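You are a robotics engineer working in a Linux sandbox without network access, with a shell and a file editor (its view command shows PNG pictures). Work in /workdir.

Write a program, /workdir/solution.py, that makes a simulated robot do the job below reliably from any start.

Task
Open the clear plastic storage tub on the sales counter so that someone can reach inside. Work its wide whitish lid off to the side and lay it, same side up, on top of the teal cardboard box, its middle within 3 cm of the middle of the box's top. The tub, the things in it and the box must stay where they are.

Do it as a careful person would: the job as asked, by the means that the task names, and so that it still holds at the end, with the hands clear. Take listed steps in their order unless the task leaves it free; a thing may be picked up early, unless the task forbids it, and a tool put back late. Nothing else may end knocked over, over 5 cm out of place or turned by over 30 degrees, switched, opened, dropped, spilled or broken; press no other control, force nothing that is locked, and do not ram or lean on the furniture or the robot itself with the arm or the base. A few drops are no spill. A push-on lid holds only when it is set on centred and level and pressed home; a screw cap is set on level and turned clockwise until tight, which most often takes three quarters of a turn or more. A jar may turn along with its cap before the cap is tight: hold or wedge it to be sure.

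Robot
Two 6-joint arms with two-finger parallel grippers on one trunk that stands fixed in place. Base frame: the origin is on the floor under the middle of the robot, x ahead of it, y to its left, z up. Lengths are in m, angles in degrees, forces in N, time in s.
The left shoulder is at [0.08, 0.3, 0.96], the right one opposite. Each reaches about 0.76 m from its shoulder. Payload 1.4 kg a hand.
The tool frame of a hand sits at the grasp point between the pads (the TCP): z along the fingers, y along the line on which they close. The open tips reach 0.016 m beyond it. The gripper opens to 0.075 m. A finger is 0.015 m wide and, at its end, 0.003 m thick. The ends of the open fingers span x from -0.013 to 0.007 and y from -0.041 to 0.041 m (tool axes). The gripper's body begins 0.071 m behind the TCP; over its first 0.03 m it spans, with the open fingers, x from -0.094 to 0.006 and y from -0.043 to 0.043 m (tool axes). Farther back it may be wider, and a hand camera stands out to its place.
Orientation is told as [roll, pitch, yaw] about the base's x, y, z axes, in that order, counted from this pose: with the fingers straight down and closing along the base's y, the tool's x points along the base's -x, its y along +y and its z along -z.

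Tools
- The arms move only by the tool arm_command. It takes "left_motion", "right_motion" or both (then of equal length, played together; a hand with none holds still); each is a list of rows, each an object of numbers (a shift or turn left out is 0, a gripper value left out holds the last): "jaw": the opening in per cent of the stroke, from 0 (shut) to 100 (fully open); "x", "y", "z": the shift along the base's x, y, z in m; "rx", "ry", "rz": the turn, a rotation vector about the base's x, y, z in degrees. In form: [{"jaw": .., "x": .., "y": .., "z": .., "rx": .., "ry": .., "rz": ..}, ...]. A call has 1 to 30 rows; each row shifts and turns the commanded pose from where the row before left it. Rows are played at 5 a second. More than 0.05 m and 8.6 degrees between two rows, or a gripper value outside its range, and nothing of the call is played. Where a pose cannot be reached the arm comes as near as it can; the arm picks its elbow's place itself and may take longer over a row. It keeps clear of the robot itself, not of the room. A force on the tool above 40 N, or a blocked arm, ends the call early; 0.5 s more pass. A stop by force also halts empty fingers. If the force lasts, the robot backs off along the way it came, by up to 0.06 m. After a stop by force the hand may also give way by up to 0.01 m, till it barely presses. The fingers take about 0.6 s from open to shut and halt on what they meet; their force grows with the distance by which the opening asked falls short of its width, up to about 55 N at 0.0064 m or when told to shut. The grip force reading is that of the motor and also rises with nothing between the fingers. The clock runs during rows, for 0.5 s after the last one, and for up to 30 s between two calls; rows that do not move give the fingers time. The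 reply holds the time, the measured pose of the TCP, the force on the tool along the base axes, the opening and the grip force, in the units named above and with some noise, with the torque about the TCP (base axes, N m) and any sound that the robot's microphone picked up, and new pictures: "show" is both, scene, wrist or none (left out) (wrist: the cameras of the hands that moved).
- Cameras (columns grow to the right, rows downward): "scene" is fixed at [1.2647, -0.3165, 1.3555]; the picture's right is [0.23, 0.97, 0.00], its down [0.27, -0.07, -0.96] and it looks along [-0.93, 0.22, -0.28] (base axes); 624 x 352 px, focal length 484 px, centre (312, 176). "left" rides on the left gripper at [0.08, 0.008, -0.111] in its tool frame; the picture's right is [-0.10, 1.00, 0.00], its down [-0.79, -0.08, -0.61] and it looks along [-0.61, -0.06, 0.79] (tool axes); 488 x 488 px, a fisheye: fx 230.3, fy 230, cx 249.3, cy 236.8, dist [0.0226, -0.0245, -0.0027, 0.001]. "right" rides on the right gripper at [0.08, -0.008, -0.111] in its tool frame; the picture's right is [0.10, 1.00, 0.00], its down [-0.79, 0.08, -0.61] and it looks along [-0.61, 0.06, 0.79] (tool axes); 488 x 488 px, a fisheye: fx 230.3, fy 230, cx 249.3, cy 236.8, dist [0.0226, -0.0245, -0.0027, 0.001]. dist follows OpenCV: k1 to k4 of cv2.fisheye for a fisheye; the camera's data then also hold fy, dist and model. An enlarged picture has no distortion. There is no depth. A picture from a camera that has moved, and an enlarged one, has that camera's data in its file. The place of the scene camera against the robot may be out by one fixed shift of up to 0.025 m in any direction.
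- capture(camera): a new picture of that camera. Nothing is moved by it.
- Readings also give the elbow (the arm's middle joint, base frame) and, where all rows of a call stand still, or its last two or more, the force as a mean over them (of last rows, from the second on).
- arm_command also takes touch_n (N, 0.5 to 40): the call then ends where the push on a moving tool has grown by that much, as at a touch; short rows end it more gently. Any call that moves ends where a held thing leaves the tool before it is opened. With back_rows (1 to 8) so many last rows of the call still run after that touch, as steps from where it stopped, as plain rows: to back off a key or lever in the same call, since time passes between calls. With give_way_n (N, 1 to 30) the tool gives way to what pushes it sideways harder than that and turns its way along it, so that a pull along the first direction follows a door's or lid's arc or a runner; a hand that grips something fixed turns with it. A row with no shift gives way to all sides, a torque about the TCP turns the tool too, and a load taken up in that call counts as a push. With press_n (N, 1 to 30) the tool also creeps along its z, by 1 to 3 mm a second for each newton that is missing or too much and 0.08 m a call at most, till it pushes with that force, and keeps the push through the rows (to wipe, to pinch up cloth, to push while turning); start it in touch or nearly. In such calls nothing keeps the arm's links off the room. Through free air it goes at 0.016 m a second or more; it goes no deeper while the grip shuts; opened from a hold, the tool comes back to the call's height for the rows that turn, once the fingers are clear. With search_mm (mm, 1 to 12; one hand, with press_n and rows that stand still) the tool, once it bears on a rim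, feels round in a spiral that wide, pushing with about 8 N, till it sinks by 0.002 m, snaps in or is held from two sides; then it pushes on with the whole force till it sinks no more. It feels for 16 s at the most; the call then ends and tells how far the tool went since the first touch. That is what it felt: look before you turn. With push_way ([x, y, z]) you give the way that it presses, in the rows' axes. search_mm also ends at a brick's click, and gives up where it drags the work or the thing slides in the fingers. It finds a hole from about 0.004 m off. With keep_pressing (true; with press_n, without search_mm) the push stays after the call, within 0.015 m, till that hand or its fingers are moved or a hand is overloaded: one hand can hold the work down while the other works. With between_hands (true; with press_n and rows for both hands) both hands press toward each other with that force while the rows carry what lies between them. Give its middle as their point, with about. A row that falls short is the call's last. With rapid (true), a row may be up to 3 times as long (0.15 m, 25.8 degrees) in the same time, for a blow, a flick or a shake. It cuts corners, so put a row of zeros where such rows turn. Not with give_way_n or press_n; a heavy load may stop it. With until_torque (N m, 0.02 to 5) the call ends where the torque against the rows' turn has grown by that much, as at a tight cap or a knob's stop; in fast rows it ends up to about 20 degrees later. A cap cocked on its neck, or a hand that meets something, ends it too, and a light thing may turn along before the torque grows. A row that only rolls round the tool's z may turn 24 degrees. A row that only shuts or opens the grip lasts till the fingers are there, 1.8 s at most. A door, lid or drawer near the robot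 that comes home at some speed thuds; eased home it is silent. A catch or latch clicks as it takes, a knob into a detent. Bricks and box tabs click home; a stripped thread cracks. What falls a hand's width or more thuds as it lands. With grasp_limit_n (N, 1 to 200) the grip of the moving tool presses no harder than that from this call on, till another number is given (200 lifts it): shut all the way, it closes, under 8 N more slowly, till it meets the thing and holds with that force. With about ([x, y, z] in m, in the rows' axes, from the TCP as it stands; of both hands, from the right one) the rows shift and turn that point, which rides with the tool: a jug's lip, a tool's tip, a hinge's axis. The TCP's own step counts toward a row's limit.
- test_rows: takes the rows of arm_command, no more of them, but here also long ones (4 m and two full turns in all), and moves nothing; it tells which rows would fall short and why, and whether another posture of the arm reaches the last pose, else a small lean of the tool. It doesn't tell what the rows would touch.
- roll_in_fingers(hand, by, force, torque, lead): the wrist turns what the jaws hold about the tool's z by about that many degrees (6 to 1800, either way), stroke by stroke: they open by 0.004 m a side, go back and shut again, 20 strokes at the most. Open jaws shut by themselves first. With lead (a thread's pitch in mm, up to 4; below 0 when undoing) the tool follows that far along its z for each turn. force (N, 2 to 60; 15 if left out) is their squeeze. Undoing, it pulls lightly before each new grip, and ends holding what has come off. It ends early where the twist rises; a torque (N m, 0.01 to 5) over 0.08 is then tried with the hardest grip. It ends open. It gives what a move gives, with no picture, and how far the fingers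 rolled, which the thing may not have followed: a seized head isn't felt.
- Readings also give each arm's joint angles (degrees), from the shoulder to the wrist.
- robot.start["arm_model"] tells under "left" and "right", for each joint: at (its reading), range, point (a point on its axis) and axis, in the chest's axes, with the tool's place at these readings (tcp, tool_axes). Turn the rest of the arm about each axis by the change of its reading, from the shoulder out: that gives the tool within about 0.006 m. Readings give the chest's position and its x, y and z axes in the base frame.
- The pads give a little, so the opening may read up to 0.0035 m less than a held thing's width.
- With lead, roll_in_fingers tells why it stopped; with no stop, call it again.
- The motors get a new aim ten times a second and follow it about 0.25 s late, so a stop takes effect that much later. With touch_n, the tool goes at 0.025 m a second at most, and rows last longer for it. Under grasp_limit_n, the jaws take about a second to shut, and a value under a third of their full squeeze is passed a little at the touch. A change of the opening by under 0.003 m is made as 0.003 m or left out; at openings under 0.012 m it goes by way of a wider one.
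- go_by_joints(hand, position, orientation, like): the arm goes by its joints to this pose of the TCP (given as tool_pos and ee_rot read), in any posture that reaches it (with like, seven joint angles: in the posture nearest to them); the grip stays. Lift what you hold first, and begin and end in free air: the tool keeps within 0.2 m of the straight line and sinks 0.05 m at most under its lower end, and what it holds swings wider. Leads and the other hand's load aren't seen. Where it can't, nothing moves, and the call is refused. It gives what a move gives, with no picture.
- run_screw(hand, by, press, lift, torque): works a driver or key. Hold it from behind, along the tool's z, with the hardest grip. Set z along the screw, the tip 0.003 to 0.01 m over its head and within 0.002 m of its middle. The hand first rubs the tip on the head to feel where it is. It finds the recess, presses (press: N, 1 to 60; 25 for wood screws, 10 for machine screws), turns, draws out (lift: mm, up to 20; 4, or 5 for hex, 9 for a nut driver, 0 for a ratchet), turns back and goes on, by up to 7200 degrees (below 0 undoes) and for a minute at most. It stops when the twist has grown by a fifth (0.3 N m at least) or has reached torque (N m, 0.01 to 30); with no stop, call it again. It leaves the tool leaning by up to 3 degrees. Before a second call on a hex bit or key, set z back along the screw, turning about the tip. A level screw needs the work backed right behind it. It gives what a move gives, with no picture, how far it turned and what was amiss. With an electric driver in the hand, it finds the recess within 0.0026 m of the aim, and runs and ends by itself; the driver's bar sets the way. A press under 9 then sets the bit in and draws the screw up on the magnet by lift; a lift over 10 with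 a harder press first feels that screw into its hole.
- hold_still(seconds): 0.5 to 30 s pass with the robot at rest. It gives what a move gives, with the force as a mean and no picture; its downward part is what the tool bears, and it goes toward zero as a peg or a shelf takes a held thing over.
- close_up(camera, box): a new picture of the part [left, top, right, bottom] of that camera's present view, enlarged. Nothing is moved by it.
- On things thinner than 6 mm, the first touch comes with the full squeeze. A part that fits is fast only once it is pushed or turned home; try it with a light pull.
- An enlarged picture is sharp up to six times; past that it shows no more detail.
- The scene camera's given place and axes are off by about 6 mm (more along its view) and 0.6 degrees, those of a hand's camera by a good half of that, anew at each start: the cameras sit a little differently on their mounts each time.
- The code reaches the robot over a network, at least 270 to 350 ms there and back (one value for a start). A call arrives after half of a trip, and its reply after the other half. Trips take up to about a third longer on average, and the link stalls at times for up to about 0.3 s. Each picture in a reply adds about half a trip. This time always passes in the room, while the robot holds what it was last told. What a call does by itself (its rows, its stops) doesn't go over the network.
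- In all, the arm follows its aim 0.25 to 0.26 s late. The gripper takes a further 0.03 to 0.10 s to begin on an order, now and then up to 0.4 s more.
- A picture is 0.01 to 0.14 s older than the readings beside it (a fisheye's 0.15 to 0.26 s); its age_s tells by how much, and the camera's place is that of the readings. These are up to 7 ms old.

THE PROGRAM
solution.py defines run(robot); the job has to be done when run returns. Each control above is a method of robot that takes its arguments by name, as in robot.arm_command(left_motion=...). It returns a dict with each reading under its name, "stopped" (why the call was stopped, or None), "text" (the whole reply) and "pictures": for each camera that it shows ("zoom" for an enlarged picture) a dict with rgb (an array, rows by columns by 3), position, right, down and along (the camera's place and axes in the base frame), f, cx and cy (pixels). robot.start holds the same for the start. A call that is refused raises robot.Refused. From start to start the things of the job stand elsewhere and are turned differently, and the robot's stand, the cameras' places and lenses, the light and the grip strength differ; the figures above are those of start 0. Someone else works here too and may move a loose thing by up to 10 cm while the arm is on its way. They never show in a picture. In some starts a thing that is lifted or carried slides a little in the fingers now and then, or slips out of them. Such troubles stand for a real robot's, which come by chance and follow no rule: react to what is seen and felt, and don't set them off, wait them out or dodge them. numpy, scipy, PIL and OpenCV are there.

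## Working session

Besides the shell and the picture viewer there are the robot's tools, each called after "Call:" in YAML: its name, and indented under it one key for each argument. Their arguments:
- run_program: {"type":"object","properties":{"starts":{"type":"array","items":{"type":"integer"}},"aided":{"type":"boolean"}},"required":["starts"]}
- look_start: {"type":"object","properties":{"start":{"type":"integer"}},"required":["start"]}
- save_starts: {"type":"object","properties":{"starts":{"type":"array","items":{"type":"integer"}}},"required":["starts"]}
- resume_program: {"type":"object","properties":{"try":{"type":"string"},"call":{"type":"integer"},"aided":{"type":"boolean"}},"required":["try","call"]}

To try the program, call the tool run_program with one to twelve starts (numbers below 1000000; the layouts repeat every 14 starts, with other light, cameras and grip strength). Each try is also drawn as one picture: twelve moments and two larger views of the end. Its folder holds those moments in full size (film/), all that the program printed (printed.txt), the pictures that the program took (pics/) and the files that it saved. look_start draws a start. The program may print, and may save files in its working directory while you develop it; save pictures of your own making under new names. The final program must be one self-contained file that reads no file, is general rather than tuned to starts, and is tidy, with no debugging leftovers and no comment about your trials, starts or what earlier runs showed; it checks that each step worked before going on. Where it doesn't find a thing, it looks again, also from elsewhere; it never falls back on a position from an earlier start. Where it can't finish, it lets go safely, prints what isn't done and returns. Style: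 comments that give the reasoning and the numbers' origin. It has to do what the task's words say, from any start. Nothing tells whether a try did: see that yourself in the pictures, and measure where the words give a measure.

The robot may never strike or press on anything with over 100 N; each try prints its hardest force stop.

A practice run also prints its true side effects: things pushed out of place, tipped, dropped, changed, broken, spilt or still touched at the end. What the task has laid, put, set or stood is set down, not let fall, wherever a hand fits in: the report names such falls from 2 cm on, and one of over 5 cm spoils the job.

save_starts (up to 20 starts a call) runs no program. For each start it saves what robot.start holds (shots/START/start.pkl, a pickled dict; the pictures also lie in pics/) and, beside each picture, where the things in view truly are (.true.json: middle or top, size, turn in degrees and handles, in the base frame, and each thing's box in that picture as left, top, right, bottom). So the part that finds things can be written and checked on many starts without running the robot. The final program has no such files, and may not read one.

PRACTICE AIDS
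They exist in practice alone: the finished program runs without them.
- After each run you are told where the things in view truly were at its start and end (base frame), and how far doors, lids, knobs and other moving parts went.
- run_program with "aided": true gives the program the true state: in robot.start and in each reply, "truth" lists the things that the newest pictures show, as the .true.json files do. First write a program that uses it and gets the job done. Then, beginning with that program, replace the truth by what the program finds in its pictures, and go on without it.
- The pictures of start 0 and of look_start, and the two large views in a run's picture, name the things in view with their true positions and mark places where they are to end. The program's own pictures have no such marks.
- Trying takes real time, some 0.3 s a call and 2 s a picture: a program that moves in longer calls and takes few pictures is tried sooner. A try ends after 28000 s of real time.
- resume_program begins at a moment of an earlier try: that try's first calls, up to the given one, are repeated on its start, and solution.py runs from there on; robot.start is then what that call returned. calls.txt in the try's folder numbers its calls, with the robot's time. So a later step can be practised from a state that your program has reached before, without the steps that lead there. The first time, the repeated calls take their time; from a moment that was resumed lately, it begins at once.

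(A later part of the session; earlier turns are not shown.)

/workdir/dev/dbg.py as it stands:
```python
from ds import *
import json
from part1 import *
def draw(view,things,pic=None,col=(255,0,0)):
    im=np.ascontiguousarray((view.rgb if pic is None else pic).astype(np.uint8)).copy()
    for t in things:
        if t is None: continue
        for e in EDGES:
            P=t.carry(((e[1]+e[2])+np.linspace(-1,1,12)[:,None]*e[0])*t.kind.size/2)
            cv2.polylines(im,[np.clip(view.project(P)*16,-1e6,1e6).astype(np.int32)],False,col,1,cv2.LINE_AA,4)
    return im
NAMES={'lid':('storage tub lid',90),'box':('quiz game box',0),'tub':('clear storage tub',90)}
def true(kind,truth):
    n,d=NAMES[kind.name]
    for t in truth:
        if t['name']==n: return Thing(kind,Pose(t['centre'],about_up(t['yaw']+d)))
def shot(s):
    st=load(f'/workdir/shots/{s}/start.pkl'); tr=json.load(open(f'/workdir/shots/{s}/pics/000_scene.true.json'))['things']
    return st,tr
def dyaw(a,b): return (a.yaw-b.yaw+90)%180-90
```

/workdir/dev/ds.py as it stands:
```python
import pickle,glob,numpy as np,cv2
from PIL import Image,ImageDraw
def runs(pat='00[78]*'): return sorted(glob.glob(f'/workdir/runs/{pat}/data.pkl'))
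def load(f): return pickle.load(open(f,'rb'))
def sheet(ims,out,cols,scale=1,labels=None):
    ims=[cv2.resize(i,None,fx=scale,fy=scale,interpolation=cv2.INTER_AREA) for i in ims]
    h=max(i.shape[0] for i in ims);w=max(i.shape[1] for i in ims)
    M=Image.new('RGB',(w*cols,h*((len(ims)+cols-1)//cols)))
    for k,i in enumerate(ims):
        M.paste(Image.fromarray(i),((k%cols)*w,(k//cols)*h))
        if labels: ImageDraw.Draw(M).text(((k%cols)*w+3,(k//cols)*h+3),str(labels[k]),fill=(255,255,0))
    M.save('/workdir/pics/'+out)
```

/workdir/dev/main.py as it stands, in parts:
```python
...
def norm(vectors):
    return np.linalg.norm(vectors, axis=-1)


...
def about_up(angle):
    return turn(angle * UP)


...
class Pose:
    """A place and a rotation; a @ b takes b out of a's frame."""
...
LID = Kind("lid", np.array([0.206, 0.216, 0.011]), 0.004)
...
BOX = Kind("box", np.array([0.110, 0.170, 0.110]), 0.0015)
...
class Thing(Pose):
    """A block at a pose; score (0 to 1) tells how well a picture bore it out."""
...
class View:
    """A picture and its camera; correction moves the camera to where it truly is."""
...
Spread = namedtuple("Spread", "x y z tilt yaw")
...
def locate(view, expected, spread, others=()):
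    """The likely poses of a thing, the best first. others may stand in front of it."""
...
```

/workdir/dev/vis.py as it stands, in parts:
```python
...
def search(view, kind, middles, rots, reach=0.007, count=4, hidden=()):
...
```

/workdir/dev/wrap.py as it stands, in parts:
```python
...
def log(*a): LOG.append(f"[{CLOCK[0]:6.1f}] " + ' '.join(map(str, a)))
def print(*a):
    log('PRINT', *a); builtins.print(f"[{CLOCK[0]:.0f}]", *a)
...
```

Call:
run_program:
  starts: [1000,1001,1002,1003,1004,1005,1006,1007,1008,1009,1010,1011]

```text
start 1000: the program ran to its end; ended at 107 s after 61 calls; force stops 0; side effects: none; picture: runs/018_start1000/film.png
truly, at the start (base frame, m): storage tub lid middle [0.55, 0.25, 1.035], turned -90.0 degrees; quiz game box middle [0.609, -0.239, 0.975], turned 34.0 degrees; calculator middle [0.45, 0.439, 0.93], turned -85.0 degrees; clear storage tub middle [0.55, 0.25, 0.975], turned -90.0 degrees; bandana middle [0.481, -0.591, 0.92], its own corners [[0.336, -0.444, 0.921], [0.333, -0.725, 0.921], [0.617, -0.733, 0.921], [0.62, -0.451, 0.921]], 100% lying open
truly, at the end (base frame, m): storage tub lid middle [0.609, -0.241, 1.035], turned -95.0 degrees; quiz game box middle [0.609, -0.239, 0.975], turned 34.0 degrees; wooden block middle [0.533, 0.288, 0.979], turned -92.0 degrees; wooden block middle [0.532, 0.257, 0.979], turned -92.0 degrees; calculator middle [0.45, 0.439, 0.93], turned -85.0 degrees; bandana middle [0.481, -0.591, 0.92], its own corners [[0.336, -0.444, 0.921], [0.333, -0.725, 0.921], [0.617, -0.733, 0.921], [0.62, -0.451, 0.921]], 100% lying open; desk sign middle [0.592, 0.267, 0.988], turned -95.0 degrees; clear storage tub middle [0.55, 0.25, 0.975], turned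 -90.0 degrees; card stack middle [0.55, 0.27, 0.945], turned -90.0 degrees
[104] Done: the lid lies on the box, 1 mm from its middle.

start 1001: the program ran to its end; ended at 117 s after 67 calls; force stops 0; side effects: none; picture: runs/018_start1001/film.png
truly, at the start (base frame, m): storage tub lid middle [0.6, 0.15, 1.035], turned -90.0 degrees; quiz game box middle [0.517, -0.097, 0.975], turned 114.0 degrees; calculator middle [0.457, 0.41, 0.93], turned -85.0 degrees; till void key middle [0.416, 0.581, 1.096], slid to -0.0 (shut 0.0, open 0.002); clear storage tub middle [0.6, 0.15, 0.975], turned -90.0 degrees; bandana middle [0.531, -0.691, 0.92], its own corners [[0.386, -0.544, 0.921], [0.383, -0.825, 0.921], [0.667, -0.833, 0.921], [0.67, -0.551, 0.921]], 100% lying open; till cash drawer middle [0.395, 0.7, 0.956], slid to 0.0 (shut 0.0, open 0.3)
truly, at the end (base frame, m): storage tub lid middle [0.51, -0.091, 1.035], turned -106.0 degrees; quiz game box middle [0.517, -0.097, 0.975], turned 114.0 degrees; calculator middle [0.457, 0.41, 0.93], turned -85.0 degrees; wooden block middle [0.583, 0.188, 0.979], turned -92.0 degrees; wooden block middle [0.581, 0.157, 0.979], turned -92.0 degrees; desk sign middle [0.642, 0.167, 0.988], turned -95.0 degrees; bandana middle [0.531, -0.691, 0.92], its own corners [[0.386, -0.544, 0.921], [0.383, -0.825, 0.921], [0.667, -0.833, 0.921], [0.67, -0.551, 0.921]], 100% lying open; card stack middle [0.6, 0.17, 0.945], turned -90.0 degrees; clear storage tub middle [0.6, 0.15, 0.975], turned -90.0 degrees
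truly, parts that move: till void key slides from 0 (shut) to 2 (open) mm: -0 at the start, -0 to -0 on the way, -0 at the end; till cash drawer slides from 0 (shut) to 300 (open) mm: 0 at the start, 0 to 0 on the way, 0 at the end; till cash key slides from 0 (shut) to 2 (open) mm: -0 at the start, -0 to -0 on the way, -0 at the end
[114] Done: the lid lies on the box, 11 mm from its middle.

start 1002: the program ran to its end; ended at 106 s after 63 calls; force stops 0; side effects: none; picture: runs/018_start1002/film.png
truly, at the start (base frame, m): storage tub lid middle [0.55, 0.15, 1.035], turned -90.0 degrees; quiz game box middle [0.567, -0.215, 0.975], turned -56.0 degrees; calculator middle [0.385, 0.41, 0.93], turned -85.0 degrees; clear storage tub middle [0.55, 0.15, 0.975], turned -90.0 degrees; bandana middle [0.481, -0.691, 0.92], its own corners [[0.336, -0.544, 0.921], [0.333, -0.825, 0.921], [0.617, -0.833, 0.921], [0.62, -0.551, 0.921]], 100% lying open; till cash drawer middle [0.345, 0.7, 0.956], slid to 0.0 (shut 0.0, open 0.3)
truly, at the end (base frame, m): storage tub lid middle [0.559, -0.223, 1.035], turned -100.0 degrees; quiz game box middle [0.567, -0.215, 0.975], turned -56.0 degrees; calculator middle [0.385, 0.41, 0.93], turned -85.0 degrees; wooden block middle [0.533, 0.188, 0.979], turned -92.0 degrees; wooden block middle [0.531, 0.157, 0.979], turned -92.0 degrees; desk sign middle [0.592, 0.167, 0.988], turned -95.0 degrees; card stack middle [0.55, 0.17, 0.945], turned -90.0 degrees; bandana middle [0.481, -0.691, 0.92], its own corners [[0.336, -0.544, 0.921], [0.333, -0.825, 0.921], [0.617, -0.833, 0.921], [0.62, -0.551, 0.921]], 100% lying open; clear storage tub middle [0.55, 0.15, 0.975], turned -90.0 degrees
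truly, parts that move: till cash drawer slides from 0 (shut) to 300 (open) mm: 0 at the start, 0 to 0 on the way, 0 at the end
[103] Done: the lid lies on the box, 6 mm from its middle.

start 1003: the program ran to its end; ended at 111 s after 65 calls; force stops 0; side effects: none; picture: runs/018_start1003/film.png
truly, at the start (base frame, m): storage tub lid middle [0.55, 0.15, 1.035], turned -90.0 degrees; quiz game box middle [0.537, -0.113, 0.975], turned 43.0 degrees; calculator middle [0.45, 0.366, 0.93], turned -85.0 degrees; clear storage tub middle [0.55, 0.15, 0.975], turned -90.0 degrees; bandana middle [0.481, -0.691, 0.92], its own corners [[0.336, -0.544, 0.921], [0.333, -0.825, 0.921], [0.617, -0.833, 0.921], [0.62, -0.551, 0.921]], 100% lying open; till cash drawer middle [0.345, 0.7, 0.956], slid to 0.0 (shut 0.0, open 0.3)
truly, at the end (base frame, m): storage tub lid middle [0.54, -0.114, 1.035], turned -96.0 degrees; quiz game box middle [0.537, -0.113, 0.975], turned 43.0 degrees; calculator middle [0.45, 0.366, 0.93], turned -85.0 degrees; wooden block middle [0.533, 0.188, 0.979], turned -92.0 degrees; wooden block middle [0.531, 0.157, 0.979], turned -92.0 degrees; desk sign middle [0.592, 0.167, 0.988], turned -95.0 degrees; bandana middle [0.481, -0.691, 0.92], its own corners [[0.336, -0.544, 0.921], [0.333, -0.825, 0.921], [0.617, -0.833, 0.921], [0.62, -0.551, 0.921]], 100% lying open; clear storage tub middle [0.55, 0.15, 0.975], turned -90.0 degrees
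truly, parts that move: till cash drawer slides from 0 (shut) to 300 (open) mm: 0 at the start, 0 to 0 on the way, 0 at the end; till cash key slides from 0 (shut) to 2 (open) mm: -0 at the start, -0 to -0 on the way, -0 at the end; till void key slides from 0 (shut) to 2 (open) mm: -0 at the start, -0 to -0 on the way, -0 at the end
[108] Done: the lid lies on the box, 4 mm from its middle.

start 1004: the program ran to its end; ended at 109 s after 65 calls; force stops 0; side effects: none; picture: runs/018_start1004/film.png
truly, at the start (base frame, m): storage tub lid middle [0.55, 0.15, 1.035], turned -90.0 degrees; quiz game box middle [0.569, -0.18, 0.975], turned 51.0 degrees; calculator middle [0.377, 0.41, 0.93], turned -85.0 degrees; clear storage tub middle [0.55, 0.15, 0.975], turned -90.0 degrees; bandana middle [0.481, -0.691, 0.92], its own corners [[0.336, -0.544, 0.921], [0.333, -0.825, 0.921], [0.617, -0.833, 0.921], [0.62, -0.551, 0.921]], 100% lying open; till cash drawer middle [0.345, 0.7, 0.956], slid to 0.0 (shut 0.0, open 0.3)
truly, at the end (base frame, m): storage tub lid middle [0.566, -0.18, 1.035], turned -91.0 degrees; quiz game box middle [0.569, -0.18, 0.975], turned 51.0 degrees; calculator middle [0.377, 0.41, 0.93], turned -85.0 degrees; wooden block middle [0.533, 0.188, 0.979], turned -92.0 degrees; wooden block middle [0.531, 0.157, 0.979], turned -92.0 degrees; desk sign middle [0.592, 0.167, 0.988], turned -95.0 degrees; card stack middle [0.55, 0.17, 0.945], turned -90.0 degrees; clear storage tub middle [0.55, 0.15, 0.975], turned -90.0 degrees; bandana middle [0.481, -0.691, 0.92], its own corners [[0.336, -0.544, 0.921], [0.333, -0.825, 0.921], [0.617, -0.833, 0.921], [0.62, -0.551, 0.921]], 100% lying open
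truly, parts that move: till cash drawer slides from 0 (shut) to 300 (open) mm: 0 at the start, 0 to 0 on the way, 0 at the end
[106] Done: the lid lies on the box, 1 mm from its middle.

start 1005: the program ran to its end; ended at 115 s after 64 calls; force stops 0; side effects: none; picture: runs/018_start1005/film.png
truly, at the start (base frame, m): storage tub lid middle [0.55, 0.15, 1.035], turned -90.0 degrees; quiz game box middle [0.445, -0.103, 0.975], turned -93.0 degrees; calculator middle [0.39, 0.41, 0.93], turned -85.0 degrees; clear storage tub middle [0.55, 0.15, 0.975], turned -90.0 degrees; bandana middle [0.481, -0.691, 0.92], its own corners [[0.336, -0.544, 0.921], [0.333, -0.825, 0.921], [0.617, -0.833, 0.921], [0.62, -0.551, 0.921]], 100% lying open; till cash drawer middle [0.345, 0.7, 0.956], slid to 0.0 (shut 0.0, open 0.3)
truly, at the end (base frame, m): storage tub lid middle [0.439, -0.109, 1.035], turned -70.0 degrees; quiz game box middle [0.445, -0.103, 0.975], turned -93.0 degrees; calculator middle [0.39, 0.41, 0.93], turned -85.0 degrees; wooden block middle [0.533, 0.188, 0.979], turned -92.0 degrees; wooden block middle [0.531, 0.157, 0.979], turned -92.0 degrees; desk sign middle [0.592, 0.167, 0.988], turned -95.0 degrees; card stack middle [0.55, 0.17, 0.945], turned -90.0 degrees; clear storage tub middle [0.55, 0.15, 0.975], turned -90.0 degrees; bandana middle [0.481, -0.691, 0.92], its own corners [[0.336, -0.544, 0.921], [0.333, -0.825, 0.921], [0.617, -0.833, 0.921], [0.62, -0.551, 0.921]], 100% lying open
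truly, parts that move: till cash drawer slides from 0 (shut) to 300 (open) mm: 0 at the start, 0 to 0 on the way, 0 at the end; till cash key slides from 0 (shut) to 2 (open) mm: -0 at the start, -0 to -0 on the way, -0 at the end
[112] Done: the lid lies on the box, 7 mm from its middle.

start 1006: the program ran to its end; ended at 106 s after 64 calls; force stops 0; side effects: none; picture: runs/018_start1006/film.png
truly, at the start (base frame, m): storage tub lid middle [0.55, 0.2, 1.035], turned -90.0 degrees; quiz game box middle [0.587, -0.07, 0.975], turned 161.0 degrees; calculator middle [0.372, 0.46, 0.93], turned -85.0 degrees; clear storage tub middle [0.55, 0.2, 0.975], turned -90.0 degrees; bandana middle [0.481, -0.641, 0.92], its own corners [[0.336, -0.494, 0.921], [0.333, -0.775, 0.921], [0.617, -0.783, 0.921], [0.62, -0.501, 0.921]], 100% lying open
truly, at the end (base frame, m): storage tub lid middle [0.585, -0.071, 1.035], turned -121.0 degrees; quiz game box middle [0.587, -0.07, 0.975], turned 161.0 degrees; wooden block middle [0.533, 0.238, 0.979], turned -92.0 degrees; calculator middle [0.372, 0.46, 0.93], turned -85.0 degrees; wooden block middle [0.531, 0.207, 0.979], turned -92.0 degrees; desk sign middle [0.592, 0.217, 0.988], turned -95.0 degrees; bandana middle [0.481, -0.641, 0.92], its own corners [[0.336, -0.494, 0.921], [0.333, -0.775, 0.921], [0.617, -0.783, 0.921], [0.62, -0.501, 0.921]], 100% lying open; clear storage tub middle [0.55, 0.2, 0.975], turned -90.0 degrees
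[103] Done: the lid lies on the box, 2 mm from its middle.

start 1007: the program ran to its end; ended at 112 s after 66 calls; force stops 0; side effects: none; picture: runs/018_start1007/film.png
truly, at the start (base frame, m): storage tub lid middle [0.55, 0.2, 1.035], turned -90.0 degrees; quiz game box middle [0.608, -0.109, 0.975], turned 83.0 degrees; calculator middle [0.386, 0.46, 0.93], turned -85.0 degrees; clear storage tub middle [0.55, 0.2, 0.975], turned -90.0 degrees; bandana middle [0.481, -0.641, 0.92], its own corners [[0.336, -0.494, 0.921], [0.333, -0.775, 0.921], [0.617, -0.783, 0.921], [0.62, -0.501, 0.921]], 100% lying open
truly, at the end (base frame, m): storage tub lid middle [0.607, -0.107, 1.035], turned -85.0 degrees; quiz game box middle [0.608, -0.109, 0.975], turned 82.0 degrees; wooden block middle [0.533, 0.238, 0.979], turned -92.0 degrees; calculator middle [0.386, 0.46, 0.93], turned -85.0 degrees; wooden block middle [0.531, 0.207, 0.979], turned -92.0 degrees; bandana middle [0.481, -0.641, 0.92], its own corners [[0.336, -0.494, 0.921], [0.333, -0.775, 0.921], [0.617, -0.783, 0.921], [0.62, -0.501, 0.921]], 100% lying open; desk sign middle [0.592, 0.217, 0.988], turned -95.0 degrees; clear storage tub middle [0.55, 0.2, 0.975], turned -90.0 degrees; card stack middle [0.55, 0.22, 0.945], turned -90.0 degrees; note block middle [0.55, 0.135, 0.949], turned -90.0 degrees
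[109] Done: the lid lies on the box, 3 mm from its middle.

start 1008: the program ran to its end; ended at 108 s after 64 calls; force stops 0; side effects: none; picture: runs/018_start1008/film.png
truly, at the start (base frame, m): storage tub lid middle [0.55, 0.15, 1.035], turned -90.0 degrees; quiz game box middle [0.584, -0.079, 0.975], turned 30.0 degrees; clear storage tub middle [0.55, 0.15, 0.975], turned -90.0 degrees; calculator middle [0.56, 0.41, 0.93], turned -85.0 degrees; bandana middle [0.481, -0.691, 0.92], its own corners [[0.336, -0.544, 0.921], [0.333, -0.825, 0.921], [0.617, -0.833, 0.921], [0.62, -0.551, 0.921]], 100% lying open; till cash drawer middle [0.345, 0.7, 0.956], slid to 0.0 (shut 0.0, open 0.3)
truly, at the end (base frame, m): storage tub lid middle [0.585, -0.081, 1.035], turned -90.0 degrees; quiz game box middle [0.584, -0.079, 0.975], turned 30.0 degrees; wooden block middle [0.533, 0.188, 0.979], turned -92.0 degrees; wooden block middle [0.531, 0.157, 0.979], turned -92.0 degrees; calculator middle [0.56, 0.41, 0.93], turned -85.0 degrees; desk sign middle [0.592, 0.167, 0.988], turned -95.0 degrees; bandana middle [0.481, -0.691, 0.92], its own corners [[0.336, -0.544, 0.921], [0.333, -0.825, 0.921], [0.617, -0.833, 0.921], [0.62, -0.551, 0.921]], 100% lying open; card stack middle [0.55, 0.17, 0.945], turned -90.0 degrees; clear storage tub middle [0.55, 0.15, 0.975], turned -90.0 degrees
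truly, parts that move: till cash drawer slides from 0 (shut) to 300 (open) mm: 0 at the start, 0 to 0 on the way, 0 at the end
[104] Done: the lid lies on the box, 5 mm from its middle.

start 1009: the program ran to its end; ended at 106 s after 62 calls; force stops 0; side effects: none; picture: runs/018_start1009/film.png
truly, at the start (base frame, m): storage tub lid middle [0.55, 0.15, 1.035], turned -90.0 degrees; quiz game box middle [0.571, -0.126, 0.975], turned -142.0 degrees; calculator middle [0.355, 0.41, 0.93], turned -85.0 degrees; clear storage tub middle [0.55, 0.15, 0.975], turned -90.0 degrees; bandana middle [0.481, -0.691, 0.92], its own corners [[0.336, -0.544, 0.921], [0.333, -0.825, 0.921], [0.617, -0.833, 0.921], [0.62, -0.551, 0.921]], 100% lying open; till cash drawer middle [0.345, 0.7, 0.956], slid to 0.0 (shut 0.0, open 0.3)
truly, at the end (base frame, m): storage tub lid middle [0.568, -0.128, 1.035], turned -96.0 degrees; quiz game box middle [0.571, -0.126, 0.975], turned -142.0 degrees; calculator middle [0.355, 0.41, 0.93], turned -85.0 degrees; wooden block middle [0.533, 0.188, 0.979], turned -92.0 degrees; wooden block middle [0.531, 0.157, 0.979], turned -92.0 degrees; desk sign middle [0.592, 0.167, 0.988], turned -95.0 degrees; card stack middle [0.55, 0.17, 0.945], turned -90.0 degrees; clear storage tub middle [0.55, 0.15, 0.975], turned -90.0 degrees; bandana middle [0.481, -0.691, 0.92], its own corners [[0.336, -0.544, 0.921], [0.333, -0.825, 0.921], [0.617, -0.833, 0.921], [0.62, -0.551, 0.921]], 100% lying open
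truly, parts that move: till cash drawer slides from 0 (shut) to 300 (open) mm: 0 at the start, 0 to 0 on the way, 0 at the end
[102] Done: the lid lies on the box, 1 mm from its middle.

start 1010: the program ran to its end; ended at 123 s after 66 calls; force stops 0; side effects: none; picture: runs/018_start1010/film.png
truly, at the start (base frame, m): storage tub lid middle [0.6, 0.15, 1.035], turned -90.0 degrees; quiz game box middle [0.626, -0.285, 0.975], turned 99.0 degrees; calculator middle [0.527, 0.41, 0.93], turned -85.0 degrees; till void key middle [0.416, 0.581, 1.096], slid to -0.0 (shut 0.0, open 0.002); clear storage tub middle [0.6, 0.15, 0.975], turned -90.0 degrees; bandana middle [0.531, -0.691, 0.92], its own corners [[0.386, -0.544, 0.921], [0.383, -0.825, 0.921], [0.667, -0.833, 0.921], [0.67, -0.551, 0.921]], 100% lying open; till cash drawer middle [0.395, 0.7, 0.956], slid to 0.0 (shut 0.0, open 0.3)
truly, at the end (base frame, m): storage tub lid middle [0.626, -0.29, 1.035], turned -75.0 degrees; quiz game box middle [0.626, -0.285, 0.975], turned 99.0 degrees; calculator middle [0.527, 0.41, 0.93], turned -85.0 degrees; wooden block middle [0.583, 0.188, 0.979], turned -92.0 degrees; wooden block middle [0.581, 0.157, 0.979], turned -92.0 degrees; bandana middle [0.531, -0.691, 0.92], its own corners [[0.386, -0.544, 0.921], [0.383, -0.825, 0.921], [0.667, -0.833, 0.921], [0.67, -0.551, 0.921]], 100% lying open
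truly, parts that move: till void key slides from 0 (shut) to 2 (open) mm: -0 at the start, -0 to -0 on the way, -0 at the end; till cash drawer slides from 0 (shut) to 300 (open) mm: 0 at the start, 0 to 0 on the way, 0 at the end; till cash key slides from 0 (shut) to 2 (open) mm: -0 at the start, -0 to -0 on the way, -0 at the end
[120] Done: the lid lies on the box, 7 mm from its middle.

start 1011: the program ran to its end; ended at 108 s after 63 calls; force stops 0; side effects: none; picture: runs/018_start1011/film.png
truly, at the start (base frame, m): storage tub lid middle [0.55, 0.15, 1.035], turned -90.0 degrees; quiz game box middle [0.556, -0.137, 0.975], turned 93.0 degrees; calculator middle [0.49, 0.41, 0.93], turned -85.0 degrees; clear storage tub middle [0.55, 0.15, 0.975], turned -90.0 degrees; bandana middle [0.481, -0.691, 0.92], its own corners [[0.336, -0.544, 0.921], [0.333, -0.825, 0.921], [0.617, -0.833, 0.921], [0.62, -0.551, 0.921]], 100% lying open; till cash drawer middle [0.345, 0.7, 0.956], slid to 0.0 (shut 0.0, open 0.3)
truly, at the end (base frame, m): storage tub lid middle [0.554, -0.138, 1.035], turned -75.0 degrees; quiz game box middle [0.556, -0.137, 0.975], turned 93.0 degrees; calculator middle [0.49, 0.41, 0.93], turned -85.0 degrees; wooden block middle [0.533, 0.188, 0.979], turned -92.0 degrees; wooden block middle [0.531, 0.157, 0.979], turned -92.0 degrees; desk sign middle [0.592, 0.167, 0.988], turned -95.0 degrees; bandana middle [0.481, -0.691, 0.92], its own corners [[0.336, -0.544, 0.921], [0.333, -0.825, 0.921], [0.617, -0.833, 0.921], [0.62, -0.551, 0.921]], 100% lying open; card stack middle [0.55, 0.17, 0.945], turned -90.0 degrees; clear storage tub middle [0.55, 0.15, 0.975], turned -90.0 degrees
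truly, parts that move: till cash drawer slides from 0 (shut) to 300 (open) mm: 0 at the start, 0 to 0 on the way, 0 at the end
[105] Done: the lid lies on the box, 1 mm from its middle.
```

```bash
cd /workdir; cat > dev/sumlog.py <<'E'
import sys,re
for d in sys.argv[1:]:
    L=open(d+'/log.txt').read().split('\n'); out=[]; who=''
    for l in L:
        if 'close_up' in l or 'capture' in l: who=l
        m=re.search(r'locate (\w+) (fish|\[624 352\]) score ([\d.]+) .*tilt ([\d.]+) from-exp \[(.*?)\]',l)
        if m:
            k,f,s,t,e=m.groups(); e=[round(float(x)) for x in e.split()]
            if 'held_lid' in who: out.append(f'H{s}{e}t{t}')
            elif f=='fish': out.append(f'F{s}')
            elif 'confirm' in who and (max(map(abs,e))>4 or float(s)<0.85): out.append(f'C{s}{e}')
            elif float(s)<0.8: out.append(f'{k}{s}')
        if 'CHANGED' in l or '!!' in l or ('PRINT' in l and 'Done' not in l): out.append(l[:160])
    print(d.split('_')[-1],' '.join(out).replace(', ',','), 'drags',sum('shift<draw_lid' in l for l in L),'downs',sum('shift<lower_lid' in l for l in L))
E
python3 dev/sumlog.py runs/018*
```

```text
start1000 box0.67 box0.73 C0.91[-6,0,-1] F0.96 box0.73 F0.91 box0.73 H0.99[2,-2,1]t1.4 box0.73 H0.99[-3,1,5]t1.5 box0.66 H0.99[-4,-2,-1]t0.5 H0.93[0,0,1]t1.6 box0.46 box0.46 drags 1 downs 3
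start1001 F0.93 F0.95 H0.98[0,0,-2]t0.9 H0.95[0,3,6]t1.2 H0.97[2,-6,1]t0.0 H0.97[-2,2,-1]t0.6 drags 2 downs 4
start1002 F0.91 F0.96 H0.99[1,0,-2]t1.3 H0.99[3,2,1]t2.2 H0.96[-3,-1,-1]t0.7 H0.99[2,0,2]t1.8 box0.71 box0.77 drags 2 downs 4
start1003 box0.69 box0.71 F0.95 box0.69 F0.94 box0.69 H0.99[0,1,-4]t0.9 box0.71 H0.98[7,4,10]t2.0 box0.68 H0.99[-1,-2,-3]t0.9 H0.97[-4,2,0]t2.6 drags 2 downs 4
start1004 F0.93 F0.95 H0.99[-2,0,4]t2.1 H0.99[3,2,2]t1.4 H0.98[0,0,0]t0.7 H0.97[0,0,0]t1.3 box0.75 box0.75 drags 3 downs 3
start1005 F0.94 F0.98 H0.97[2,-1,3]t1.5 H0.98[0,0,1]t0.4 box0.79 H0.99[1,-1,0]t0.3 H0.99[-1,1,2]t2.8 drags 2 downs 4
start1006 F0.90 F0.96 H0.97[0,2,0]t1.3 H0.97[4,-1,6]t1.0 box0.78 H0.96[2,-3,2]t0.3 H0.98[-1,-1,1]t2.6 box0.59 box0.55 drags 2 downs 4
start1007 box0.74 box0.79 F0.89 F0.96 H0.99[2,0,-1]t1.7 H0.98[1,-3,13]t3.3 box0.70 H0.99[1,-2,-1]t0.2 H0.99[1,0,0]t2.0 box0.63 box0.62 drags 2 downs 3
start1008 F0.93 F0.90 H0.99[0,0,3]t1.3 H0.99[-1,0,4]t0.8 H0.99[0,-2,0]t0.2 H0.99[1,-1,1]t2.3 drags 2 downs 4
start1009 F0.94 F0.92 H0.99[0,0,3]t1.1 H0.97[3,0,4]t1.9 H0.98[1,-3,0]t0.4 H0.98[0,0,1]t2.2 drags 2 downs 3
start1010 F0.94 F0.95 H0.99[-1,0,-1]t1.1 H0.95[5,7,21]t5.0 H0.99[0,-3,-2]t0.6 H0.99[0,-2,3]t2.1 box0.74 drags 2 downs 6
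start1011 F0.93 F0.95 H0.96[-2,2,1]t2.2 H0.97[1,-2,11]t3.2 box0.74 H0.99[0,-3,0]t0.2 H0.99[0,0,0]t1.5 box0.68 box0.67 drags 2 downs 3
```

```bash
cd /workdir && sed -n '/^# ---.* the job/,$p' dev/part2.py
```

```text
# ------------------------------------------------------------------- the job

# At the first look: anywhere in the arms' reach, standing on the counter, any way round.
# The scene camera's place may be 3 cm out, and its axes 0.6 degrees.
FIRST_GUESS = Pose((0.55, 0, COUNTER + BOX.size[2] / 2))
ANYWHERE = Spread(0.085, 0.19, 0.015, 0.6, 60)
RESTING = Spread(0.012, 0.012, 0.0025, 0.6, 4)  # seen before, so its height is known
HELD = Spread(0.008, 0.008, 0.008, 3, 3)  # known from the arm's readings
BY_HAND = Spread(0.02, 0.02, 0.02, 4, 4)  # seen by a hand whose readings are out
SHIFTED = 0.015  # two looks at a thing that stands still differ by less
MOVED = 0.045  # someone may shift a thing by 10 cm; the search goes three times this far

PRESS = 0.022  # lag for about 4 N, twice the lid's weight: the pads then take it along
GOOD_ENOUGH = 0.02  # of the 3 cm allowed, leaving 1 cm for the error of seeing
ALLOWED = 0.03
ROUNDS = 8


def surest(things):
    return things[0] if things[0].score > SURE_SCORE else None


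class Job:
    def __init__(self, robot):
        self.robot = robot
        self.left, self.right = Arm(robot, "left"), Arm(robot, "right")
        self.lid = self.box = self.tub = None
        self.tub_from_lid = None  # where the tub was in the lid's frame at the last look
        self.grip = None  # while the lid is held: the right hand in the lid's frame
        self.skids = 0  # how often the fingertips have skidded over the lid
        self.scene = View(robot.start["pictures"]["scene"])

    # -- looking

    def new_scene(self):
        self.scene = View(self.robot.capture(camera="scene")["pictures"]["scene"])
        return self.scene

    def others(self, kind, view):
        """What may hide a thing of this kind."""
        things = [thing for thing in (self.lid, self.box) if thing and thing.kind is not kind]
        if self.tub and kind is BOX:
            things.append(self.tub)
        if view.fisheye is None:
            things += [Thing(FINGERS, arm.pose @ FINGERS_ON_TOOL) for arm in (self.left, self.right)]
        return things

    def look_closely(self, expected, spread):
        """The thing in an enlarged picture of where it is expected, or None."""
        pixels = self.scene.project(expected.corners())
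        low, high = np.maximum(pixels.min(0) - 30, 0), np.minimum(pixels.max(0) + 30, self.scene.size)
        if (high - low).min() < 40:
            return None
        view = View(self.robot.close_up(camera="scene", box=[int(v) for v in (*low, *high)])["pictures"]["zoom"])
        return surest(locate(view, expected, spread, self.others(expected.kind, view)))

    def candidates(self, view, expected, spread):
        others = self.others(expected.kind, view)
        things = locate(view, expected, spread, others)
        if self.tub is None and expected.kind is LID:
            # A white cloth on the counter can look just like it, but has no tub under it.
            things.sort(key=lambda lid: -lid.score - 0.5 * standing_out(
                view, TUB, tub_under(lid).pos[None], lid.rot, [lid, *others])[0])
        return things

    def look_widely(self, expected, spread):
        """The thing from the whole scene picture, then enlarged, or None."""
        rough = self.candidates(self.new_scene(), expected, spread)[0]
        if rough.score < SURE_SCORE - 0.2:
            return None
        # The yaw stays free: only the enlarged picture tells the lid's length from its width.
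        return self.look_closely(rough, spread._replace(x=0.014, y=0.014, z=min(spread.z, 0.014)))

    def look_from_above(self, expected, spread):
        """The thing as the left camera sees it from its waiting place, or None."""
        self.left.stand_by()
        view = self.left.view()
        for known in (self.lid, self.box):
            if known and known.kind is not expected.kind and self.align(self.left, known, view) > SURE_SCORE:
                view = self.left.view()
                break
        return surest(self.candidates(view, expected, Spread(*np.maximum(spread, BY_HAND))))

    def find(self, expected, spread):
        """Look where the thing should be, then round about, then from elsewhere."""
        wide = spread._replace(x=max(spread.x, MOVED), y=max(spread.y, MOVED), yaw=max(spread.yaw, 15))
        thing = (spread is not ANYWHERE and self.look_closely(expected, spread)
                 or self.look_widely(expected, wide) or self.look_from_above(expected, wide))
        if not thing:
            raise Trouble(f"the {expected.kind.name} is not to be seen")
        return thing

    def align(self, arm, thing, view, to_beat=SURE_SCORE):
        """Correct an arm by where its camera sees a known thing, if the fit beats a score."""
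        seen = locate(view, thing, BY_HAND, self.others(thing.kind, view))[0]
        if seen.score > to_beat:
            arm.correct(thing @ seen.inverse())
        return seen.score

    def align_from(self, arm, places, jaw):
        """Look at the lid from one place after the other until the fit leaves no doubt:
        glare on the tub's wall can pass for more lid, but not from everywhere."""
        best = SURE_SCORE
        for place in filter(arm.reaches, places):
            arm.hover(place, jaw)
            view = arm.view()
            self.confirm(self.lid)
            best = max(best, self.align(arm, self.lid, view, best))
            if best > 0.83:
                break
        if best == SURE_SCORE:
            raise Trouble(f"the {arm.hand} camera does not see the lid")

    def look_at_box(self):
        if self.off_middle() < 0.06:  # then the lid may hide too much of it to search for it anew
            self.box = self.look_closely(self.box, RESTING) or self.box
        else:
            self.box = self.find(self.box, RESTING)

    def look_at_tub(self):
        """The clear tub shows too faintly to be measured as well as its lid was. So it is
        taken to be where it was, or to have gone with the lid, unless it plainly is not."""
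        view = self.new_scene()
        others = self.others(TUB, view)

        def best_near(pose, reach, step):
            places = pose.pos + lattice((reach, reach, 0), step)
            contrast = standing_out(view, TUB, places, pose.rot, others)
            return contrast.max(), Pose(places[contrast.argmax()], pose.rot)

        options = [(best_near(self.tub, 0.006, 0.006)[0], self.tub)]
        if self.tub_from_lid:
            along = self.lid @ self.tub_from_lid
            options.append((best_near(along, 0.006, 0.006)[0] - 0.1, along))
        for yaw in range(-30, 31, 10):
            contrast, pose = best_near(Pose(self.tub.pos, about_up(self.tub.yaw + yaw)), 3 * MOVED, 0.008)
            options.append((contrast - 0.25, pose))
        self.tub = Thing(TUB, max(options, key=lambda option: option[0])[1])

    def look_around(self):
        if self.tub is None:
            self.box = self.find(Thing(BOX, FIRST_GUESS), ANYWHERE)
            self.lid = self.find(Thing(LID, FIRST_GUESS.moved(LID_LIFT * UP)), ANYWHERE)
            self.tub = tub_under(self.lid)
        else:
            self.lid = self.find(self.lid, RESTING)
            self.look_at_box()
            self.look_at_tub()
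        self.tub_from_lid = self.lid.inverse() @ self.tub if self.lid_on_tub() else None

    def confirm(self, thing):
        """Make sure that a thing is still where it was."""
        if norm(self.find(thing, RESTING).pos - thing.pos) > SHIFTED:
            raise Trouble(f"the {thing.kind.name} has been moved")

    def off_middle(self):
        return norm(flat(self.lid.pos - self.box.pos))

    def lid_on_tub(self):
        return self.tub.gap(self.lid.pos) < 0

    # -- sliding the lid

    def slide_lid(self):
        arm, goal = self.left, choose_slide(self.right, self.lid, self.box, self.tub)
        if norm(goal - self.lid.pos) < 0.005:
            raise Trouble("sliding the lid brings nothing")
        way = unit(goal - self.lid.pos)
        yaw = heading(self.lid.pos - arm.chain.points[0])
        ahead = about_up(yaw)[:, 0]
        # From these places the camera looks down on the whole lid.
        self.align_from(arm, [Pose(self.lid.pos + height * UP - back * ahead, hand_rot(yaw, 50, 90))
                              for back, height in ((0.06, 0.12), (0.10, 0.14), (0.16, 0.16))], jaw=0)

        # A little off the middle on the leading side: there the rims always bear the push.
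        spot = self.lid.pos + 0.008 * way + LID.size[2] / 2 * UP
        dips = SHALLOW_DIPS if self.skids % 2 else STEEP_DIPS + SHALLOW_DIPS
        touch = tips_at(arm, spot, yaw, dips)
        dips = range(round(touch.tilt) - 90, 25, -2)  # higher up, the wrist cannot bend down as far
        arm.settle(tips_at(arm, spot + 0.045 * UP, yaw, dips), within=0.006)
        self.confirm(self.lid)
        arm.line(tips_at(arm, spot + 0.015 * UP, yaw, dips), pace=0.01)
        arm.line(touch.moved(0.008 * UP), pace=0.01)
        arm.lag[:] = 0
        try:
            self.press_down(touch, ahead)
            self.draw_lid(goal, way)
        finally:
            # Taking back just the lag lets the fingers come off without pushing the lid on.
            arm.shift(0.01 * UP - arm.lag, pace=0.01)
            arm.shift(0.05 * UP)
            arm.stand_by()

    def press_down(self, touch, ahead):
        arm = self.left
        press = PRESS + 0.005 * self.skids
        while -arm.lag[2] < press - 0.003:
            if arm.pose.pos[2] < touch.pos[2] - 0.025:
                raise Trouble("the left fingers find no lid")
            # Under load the arm straightens and its tip would creep ahead; the slant undoes that.
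            depth = min(0.012, press + arm.lag[2])
            arm.shift(-depth * (UP + 0.375 * ahead), pace=0.005)

    def draw_lid(self, goal, way):
        arm = self.left
        for _ in range(4):
            rest = flat(goal - self.lid.pos)
            if rest @ way < 0.005:
                return
            tip = arm.pose.carry(TIP * AXES[2])
            if self.tub.gap(tip + rest) > -0.018:  # pressing beyond the rim would tip the lid
                return
            arm.shift(rest, pace=0.006)
            drawn = flat(arm.pose.carry(TIP * AXES[2]) - tip)
            seen = self.look_closely(Thing(LID, self.lid.moved(drawn / 2)), RESTING)
            if seen is None:
                self.lid = Thing(LID, self.lid.moved(drawn))
                return
            skid, self.lid = (drawn - (seen.pos - self.lid.pos)) @ way, seen
            if skid > 0.015:
                self.skids += 1
                return

    # -- moving the lid

    def take_lid(self, hand):
        arm = self.right
        self.align_from(arm, [Pose(hand.pos + height * UP - back * hand.rot[:, 2],
                                   hand_rot(heading(hand.rot[:, 2]), dip, 90))
                              for back, height, dip in ((0.04, 0.16, 10), (0, 0.17, 20), (0.05, 0.14, 0), (0.10, 0.12, 0))],
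                        jaw=70)  # 52 mm: 2 cm of play over and under the lid
        self.look_at_box()
        hand = choose_grasp(arm, self.lid, self.box, self.tub)
        if hand is None:
            raise Trouble("the right hand has no room to take the lid")

        before = backed_off(hand, self.lid)
        arm.line(before.moved(CARRY_HEIGHT * UP))
        arm.settle(before)
        self.confirm(self.lid)
        arm.settle(hand, pace=0.012)
        grip = self.lid.inverse() @ arm.pose
        arm.set_jaw(30)
        arm.set_jaw(0)
        self.grip = grip
        self.check_hold()

    def check_hold(self):
        """The opening reads up to 3.5 mm under the lid's thickness, and near 0 without it."""
        if not 0.005 < self.right.opening < LID.size[2] + 0.006:
            self.grip = None
            raise Trouble("the lid is not between the fingers")

    def look_at_held_lid(self):
        """The lid droops in the fingers and may slide in them: see anew how it is held."""
        self.check_hold()
        expected = Thing(LID, self.right.pose @ self.grip.inverse())
        self.lid = (self.look_closely(expected, HELD)
                    or self.look_closely(expected, Spread(0.02, 0.02, 0.012, 5, 10)) or expected)
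        self.grip = self.lid.inverse() @ self.right.pose

    def lift_lid(self, rest_height):
        arm = self.right
        rise = rest_height + CARRY_HEIGHT - (arm.pose @ self.grip.inverse()).pos[2]
        arm.settle(arm.pose.moved(rise * UP), within=0.01, pace=0.01)
        self.look_at_held_lid()

    def lower_lid(self, place):
        """Bring the lid down on a place until what is under it takes over its weight."""
        arm = self.right
        arm.line((place @ self.grip).moved(0.012 * UP), pace=0.01)
        held_up = 0
        for _ in range(10):
            arm.lag[:] = 0
            arm.shift(-0.006 * UP, pace=0.003)
            held_up = max(0, held_up - arm.lag[2] - 0.001)  # 1 mm a step is only friction
            if held_up > 0.005:
                return
        raise Trouble("nothing takes over the lid's weight")

    def set_lid_on_box(self):
        arm = self.right
        for height in (CARRY_HEIGHT, 0.035):
            choice = choose_set_down(arm, self.grip, self.box, self.tub, heading(arm.pose.rot[:, 2]))
            if choice is None:
                raise Trouble("the box is out of the right arm's reach")
            place, box = choice[1], self.box
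            arm.settle((place @ self.grip).moved(height * UP), within=0.005)
            self.look_at_held_lid()
            self.box = self.find(box, RESTING) if height == CARRY_HEIGHT else box
            if norm(self.box.pos - box.pos) > SHIFTED:
                raise Trouble("the box has been moved")
        self.lower_lid(place)
        self.look_at_held_lid()
        self.look_at_box()
        if self.off_middle() > GOOD_ENOUGH or self.lid.pos[2] > place.pos[2] + 0.012:
            raise Trouble("the lid has not come down on the box's middle")

    def put_lid_back(self, place):
        self.lift_lid(place.pos[2])
        self.right.settle((place @ self.grip).moved(CARRY_HEIGHT * UP), within=0.006)
        self.look_at_held_lid()
        self.lower_lid(place)

    def withdraw(self):
        """Let go, and take the right hand back and up without touching the lid."""
        arm = self.right
        was = arm.pose
        if self.grip:
            self.lid = Thing(LID, Pose(flat(self.lid.pos) + (self.box.pos[2] + LID_LIFT) * UP, about_up(self.lid.yaw)))
            self.grip = None
            arm.set_jaw(22)  # a little at first, so that the lid settles softly
            was = was.moved(0.006 * UP)  # the hand sinks by about this as it lets go
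        if was.pos[2] < self.lid.pos[2] + 0.04:
            arm.set_jaw(95)
            arm.line(was)
            if self.lid.gap(was.carry(HAND)) < 0.02:
                arm.line(backed_off(was, self.lid), pace=0.012)
            arm.shift(0.11 * UP)
        arm.stand_by()

    def move_lid(self, hand):
        try:
            self.take_lid(hand)
            origin = self.lid
            for _ in range(4):
                try:
                    self.lift_lid(origin.pos[2])
                    self.look_at_box()
                    self.look_at_tub()
                    return self.set_lid_on_box()
                except Trouble as trouble:
                    self.check_hold()
                    print(f"Trying again, as {trouble}.")
            self.put_lid_back(origin)
        finally:
            self.withdraw()

    def advance(self):
        """Take the step that is due."""
        far_enough = not self.lid_on_tub() or norm(flat(self.lid.pos - self.tub.pos)) > OVERHANG - 0.01
        hand = far_enough and choose_grasp(self.right, self.lid, self.box, self.tub)
        if hand:
            self.left.stand_by()
            self.move_lid(hand)
        elif self.lid_on_tub():
            self.slide_lid()
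        else:
            raise Trouble("the right hand cannot take the lid where it lies")


def run(robot):
    job = Job(robot)
    off_middle = None
    for rounds_left in reversed(range(ROUNDS)):
        try:
            off_middle = None
            job.look_around()
            off_middle = job.off_middle()
            if off_middle < GOOD_ENOUGH or not rounds_left:
                break
            job.advance()
        except (Trouble, robot.Refused) as trouble:
            print(f"Looking again, as {trouble}.")
    if off_middle is not None and off_middle < ALLOWED:
        print(f"Done: the lid lies on the box, {off_middle * 1000:.0f} mm from its middle.")
    else:
        print("Not done: the lid does not lie on the middle of the box. The hands hold nothing.")
```

```bash
cd /workdir/dev && cat > t17.py <<'E'
import sys,re
from dbg import *
ims=[];labs=[]
for a in sys.argv[1:]:
    d,pat=a.split(':')
    D=load(glob.glob(f'/workdir/runs/{d}/data.pkl')[0]); L=open(glob.glob(f'/workdir/runs/{d}/log.txt')[0]).read().split('\n')
    sel=[]
    for n,who,pics,tr in D:
        m=re.search(r'locate (\w+) .*score ([\d.]+) pos \[(.*?)\] yaw (\S+)',L[n])
        if m and re.search(pat,m[1]+' '+who): sel.append((n,who,pics,m))
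    for n,who,pics,m in (sel[1],sel[-1]):
        pic=list(pics.values())[0]; v=View(pic)
        t=Thing({'box':BOX,'lid':LID}[m[1]],Pose(np.array(m[3].split(),float),about_up(float(m[4]))))
        ims.append(pic['rgb']); labs.append(d); ims.append(draw(v,[t],pic['rgb'])); labs.append(f'{m[2]} {who}')
sheet(ims,'t17.png',4,0.62,labs)
E
python3 t17.py 018_start1000:^box 018_start1003:^box 018_start1006:^box 018_start1007:^box 017_start105:^box
```

```text
(no output)
```

View /workdir/pics/t17.png

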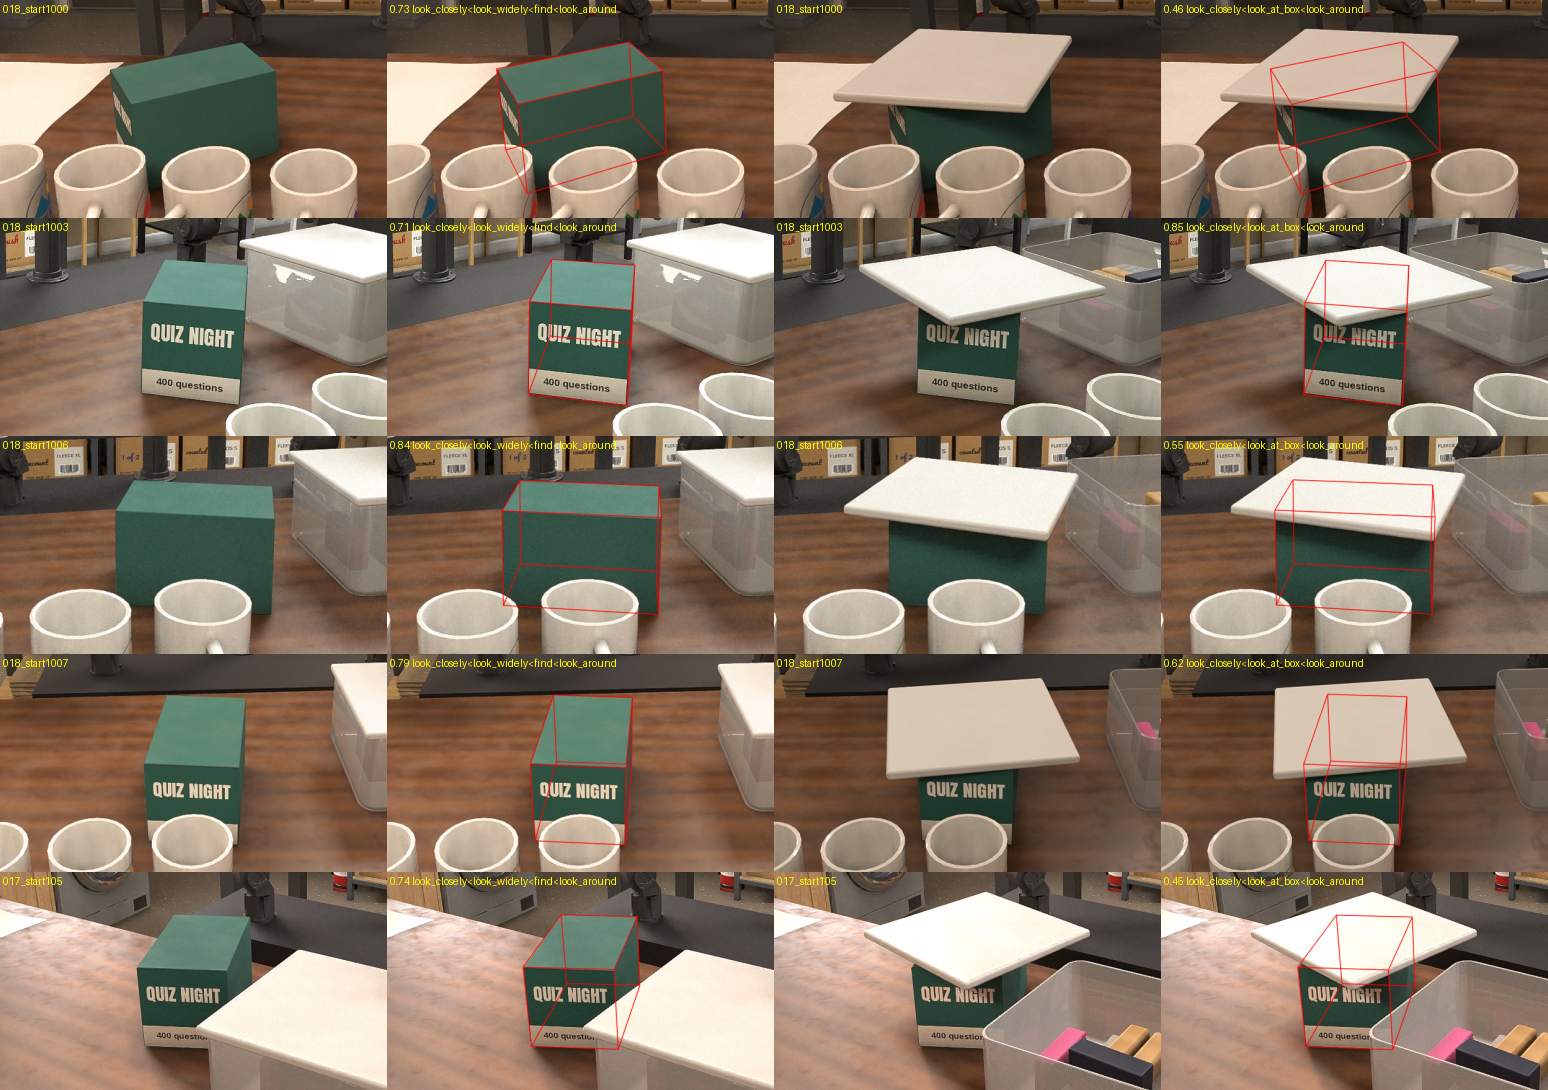

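```bash
cd /workdir/dev && cat > t18.py <<'E'
# wrong-fit scores: expected pose displaced; on recorded zooms
import sys,re
from dbg import *
rng=np.random.default_rng(int(sys.argv[1]))
RESTING = Spread(0.012, 0.012, 0.0025, 0.6, 4)
for f in runs('018*')[int(sys.argv[1])::2]:
    D=load(f); L=open(f.replace('data.pkl','log.txt')).read().split('\n'); T={}
    rows=[]
    for n,who,pics,tr in D:
        m=re.search(r'locate (\w+) .*score ([\d.]+) pos \[(.*?)\] yaw (\S+)',L[n])
        if not m or 'zoom' not in pics: continue
        t=Thing({'box':BOX,'lid':LID}[m[1]],Pose(np.array(m[3].split(),float),about_up(float(m[4]))),float(m[2])); T[m[1]]=t
        if not(who.startswith('look_closely<look_widely') or 'find<set_lid' in who): continue
        v=View(pics['zoom']); oth=[x for k,x in T.items() if k!=m[1]]
        res=[]
        for k in range(10):
            a=rng.uniform(0,360); d=rng.uniform(0.03,0.1)
            e=Thing(t.kind,Pose(t.pos+about_up(a)[:,0]*d,about_up(t.yaw+rng.uniform(-25,25))))
            b=locate(v,e,RESTING,oth)[0]
            res.append((norm(b.pos-t.pos)<0.012,b.score))
        rows.append(f"{m[1]} {t.score:.2f} ok {min([s for o,s in res if o],default=0):.2f} wrong {sorted([round(float(s),2) for o,s in res if not o])[-3:]}")
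    print(f.split('/')[-2],' | '.join(rows))
E
(OMP_NUM_THREADS=1 python3 t18.py 0 > /tmp/a.txt &  OMP_NUM_THREADS=1 python3 t18.py 1 > /tmp/b.txt; wait); cat /tmp/a.txt /tmp/b.txt
```

```text
018_start1000 box 0.73 ok 0.64 wrong [0.06, 0.13] | lid 0.91 ok 0.87 wrong [0.33, 0.42, 0.49] | box 0.66 ok 0.57 wrong [0.14, 0.19, 0.22]
018_start1002 box 0.93 ok 0.83 wrong [0.13, 0.15, 0.16] | lid 0.99 ok 0.91 wrong [0.28, 0.47, 0.48] | box 0.83 ok 0.74 wrong [0.31]
018_start1004 box 0.88 ok 0.79 wrong [] | lid 0.92 ok 0.85 wrong [0.34] | box 0.83 ok 0.75 wrong [0.23, 0.29, 0.33]
018_start1006 box 0.84 ok 0.52 wrong [0.22, 0.26] | lid 0.97 ok 0.89 wrong [0.49, 0.52, 0.88] | box 0.78 ok 0.51 wrong [0.16, 0.18, 0.29]
018_start1008 box 0.96 ok 0.88 wrong [0.12, 0.3, 0.32] | lid 0.98 ok 0.90 wrong [0.42, 0.43, 0.55] | box 0.93 ok 0.86 wrong [0.07, 0.3, 0.32]
018_start1010 box 0.95 ok 0.87 wrong [0.13, 0.14, 0.3] | lid 0.95 ok 0.90 wrong [0.92, 0.92, 0.92] | box 0.91 ok 0.83 wrong [0.08, 0.38]
018_start1001 box 0.89 ok 0.81 wrong [0.17, 0.28, 0.29] | lid 0.94 ok 0.50 wrong [0.46, 0.47, 0.49] | box 0.86 ok 0.76 wrong [0.16]
018_start1003 box 0.71 ok 0.63 wrong [] | lid 0.99 ok 0.91 wrong [0.44, 0.46, 0.86] | box 0.68 ok 0.61 wrong [0.18, 0.21, 0.3]
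018_start1005 box 0.97 ok 0.46 wrong [0.1, 0.12] | lid 0.95 ok 0.88 wrong [0.43, 0.46, 0.55] | box 0.79 ok 0.71 wrong [0.17, 0.34]
018_start1007 box 0.79 ok 0.30 wrong [0.04, 0.05, 0.05] | lid 0.96 ok 0.90 wrong [0.34, 0.47] | box 0.70 ok 0.63 wrong [0.09, 0.1, 0.21]
018_start1009 box 0.94 ok 0.87 wrong [0.03, 0.17, 0.17] | lid 0.98 ok 0.90 wrong [0.37, 0.44, 0.48] | box 0.90 ok 0.82 wrong [0.32, 0.32, 0.35]
018_start1011 box 0.93 ok 0.84 wrong [0.08, 0.11, 0.14] | lid 0.95 ok 0.88 wrong [0.25, 0.49] | box 0.74 ok 0.67 wrong [0.06, 0.13, 0.18]
```

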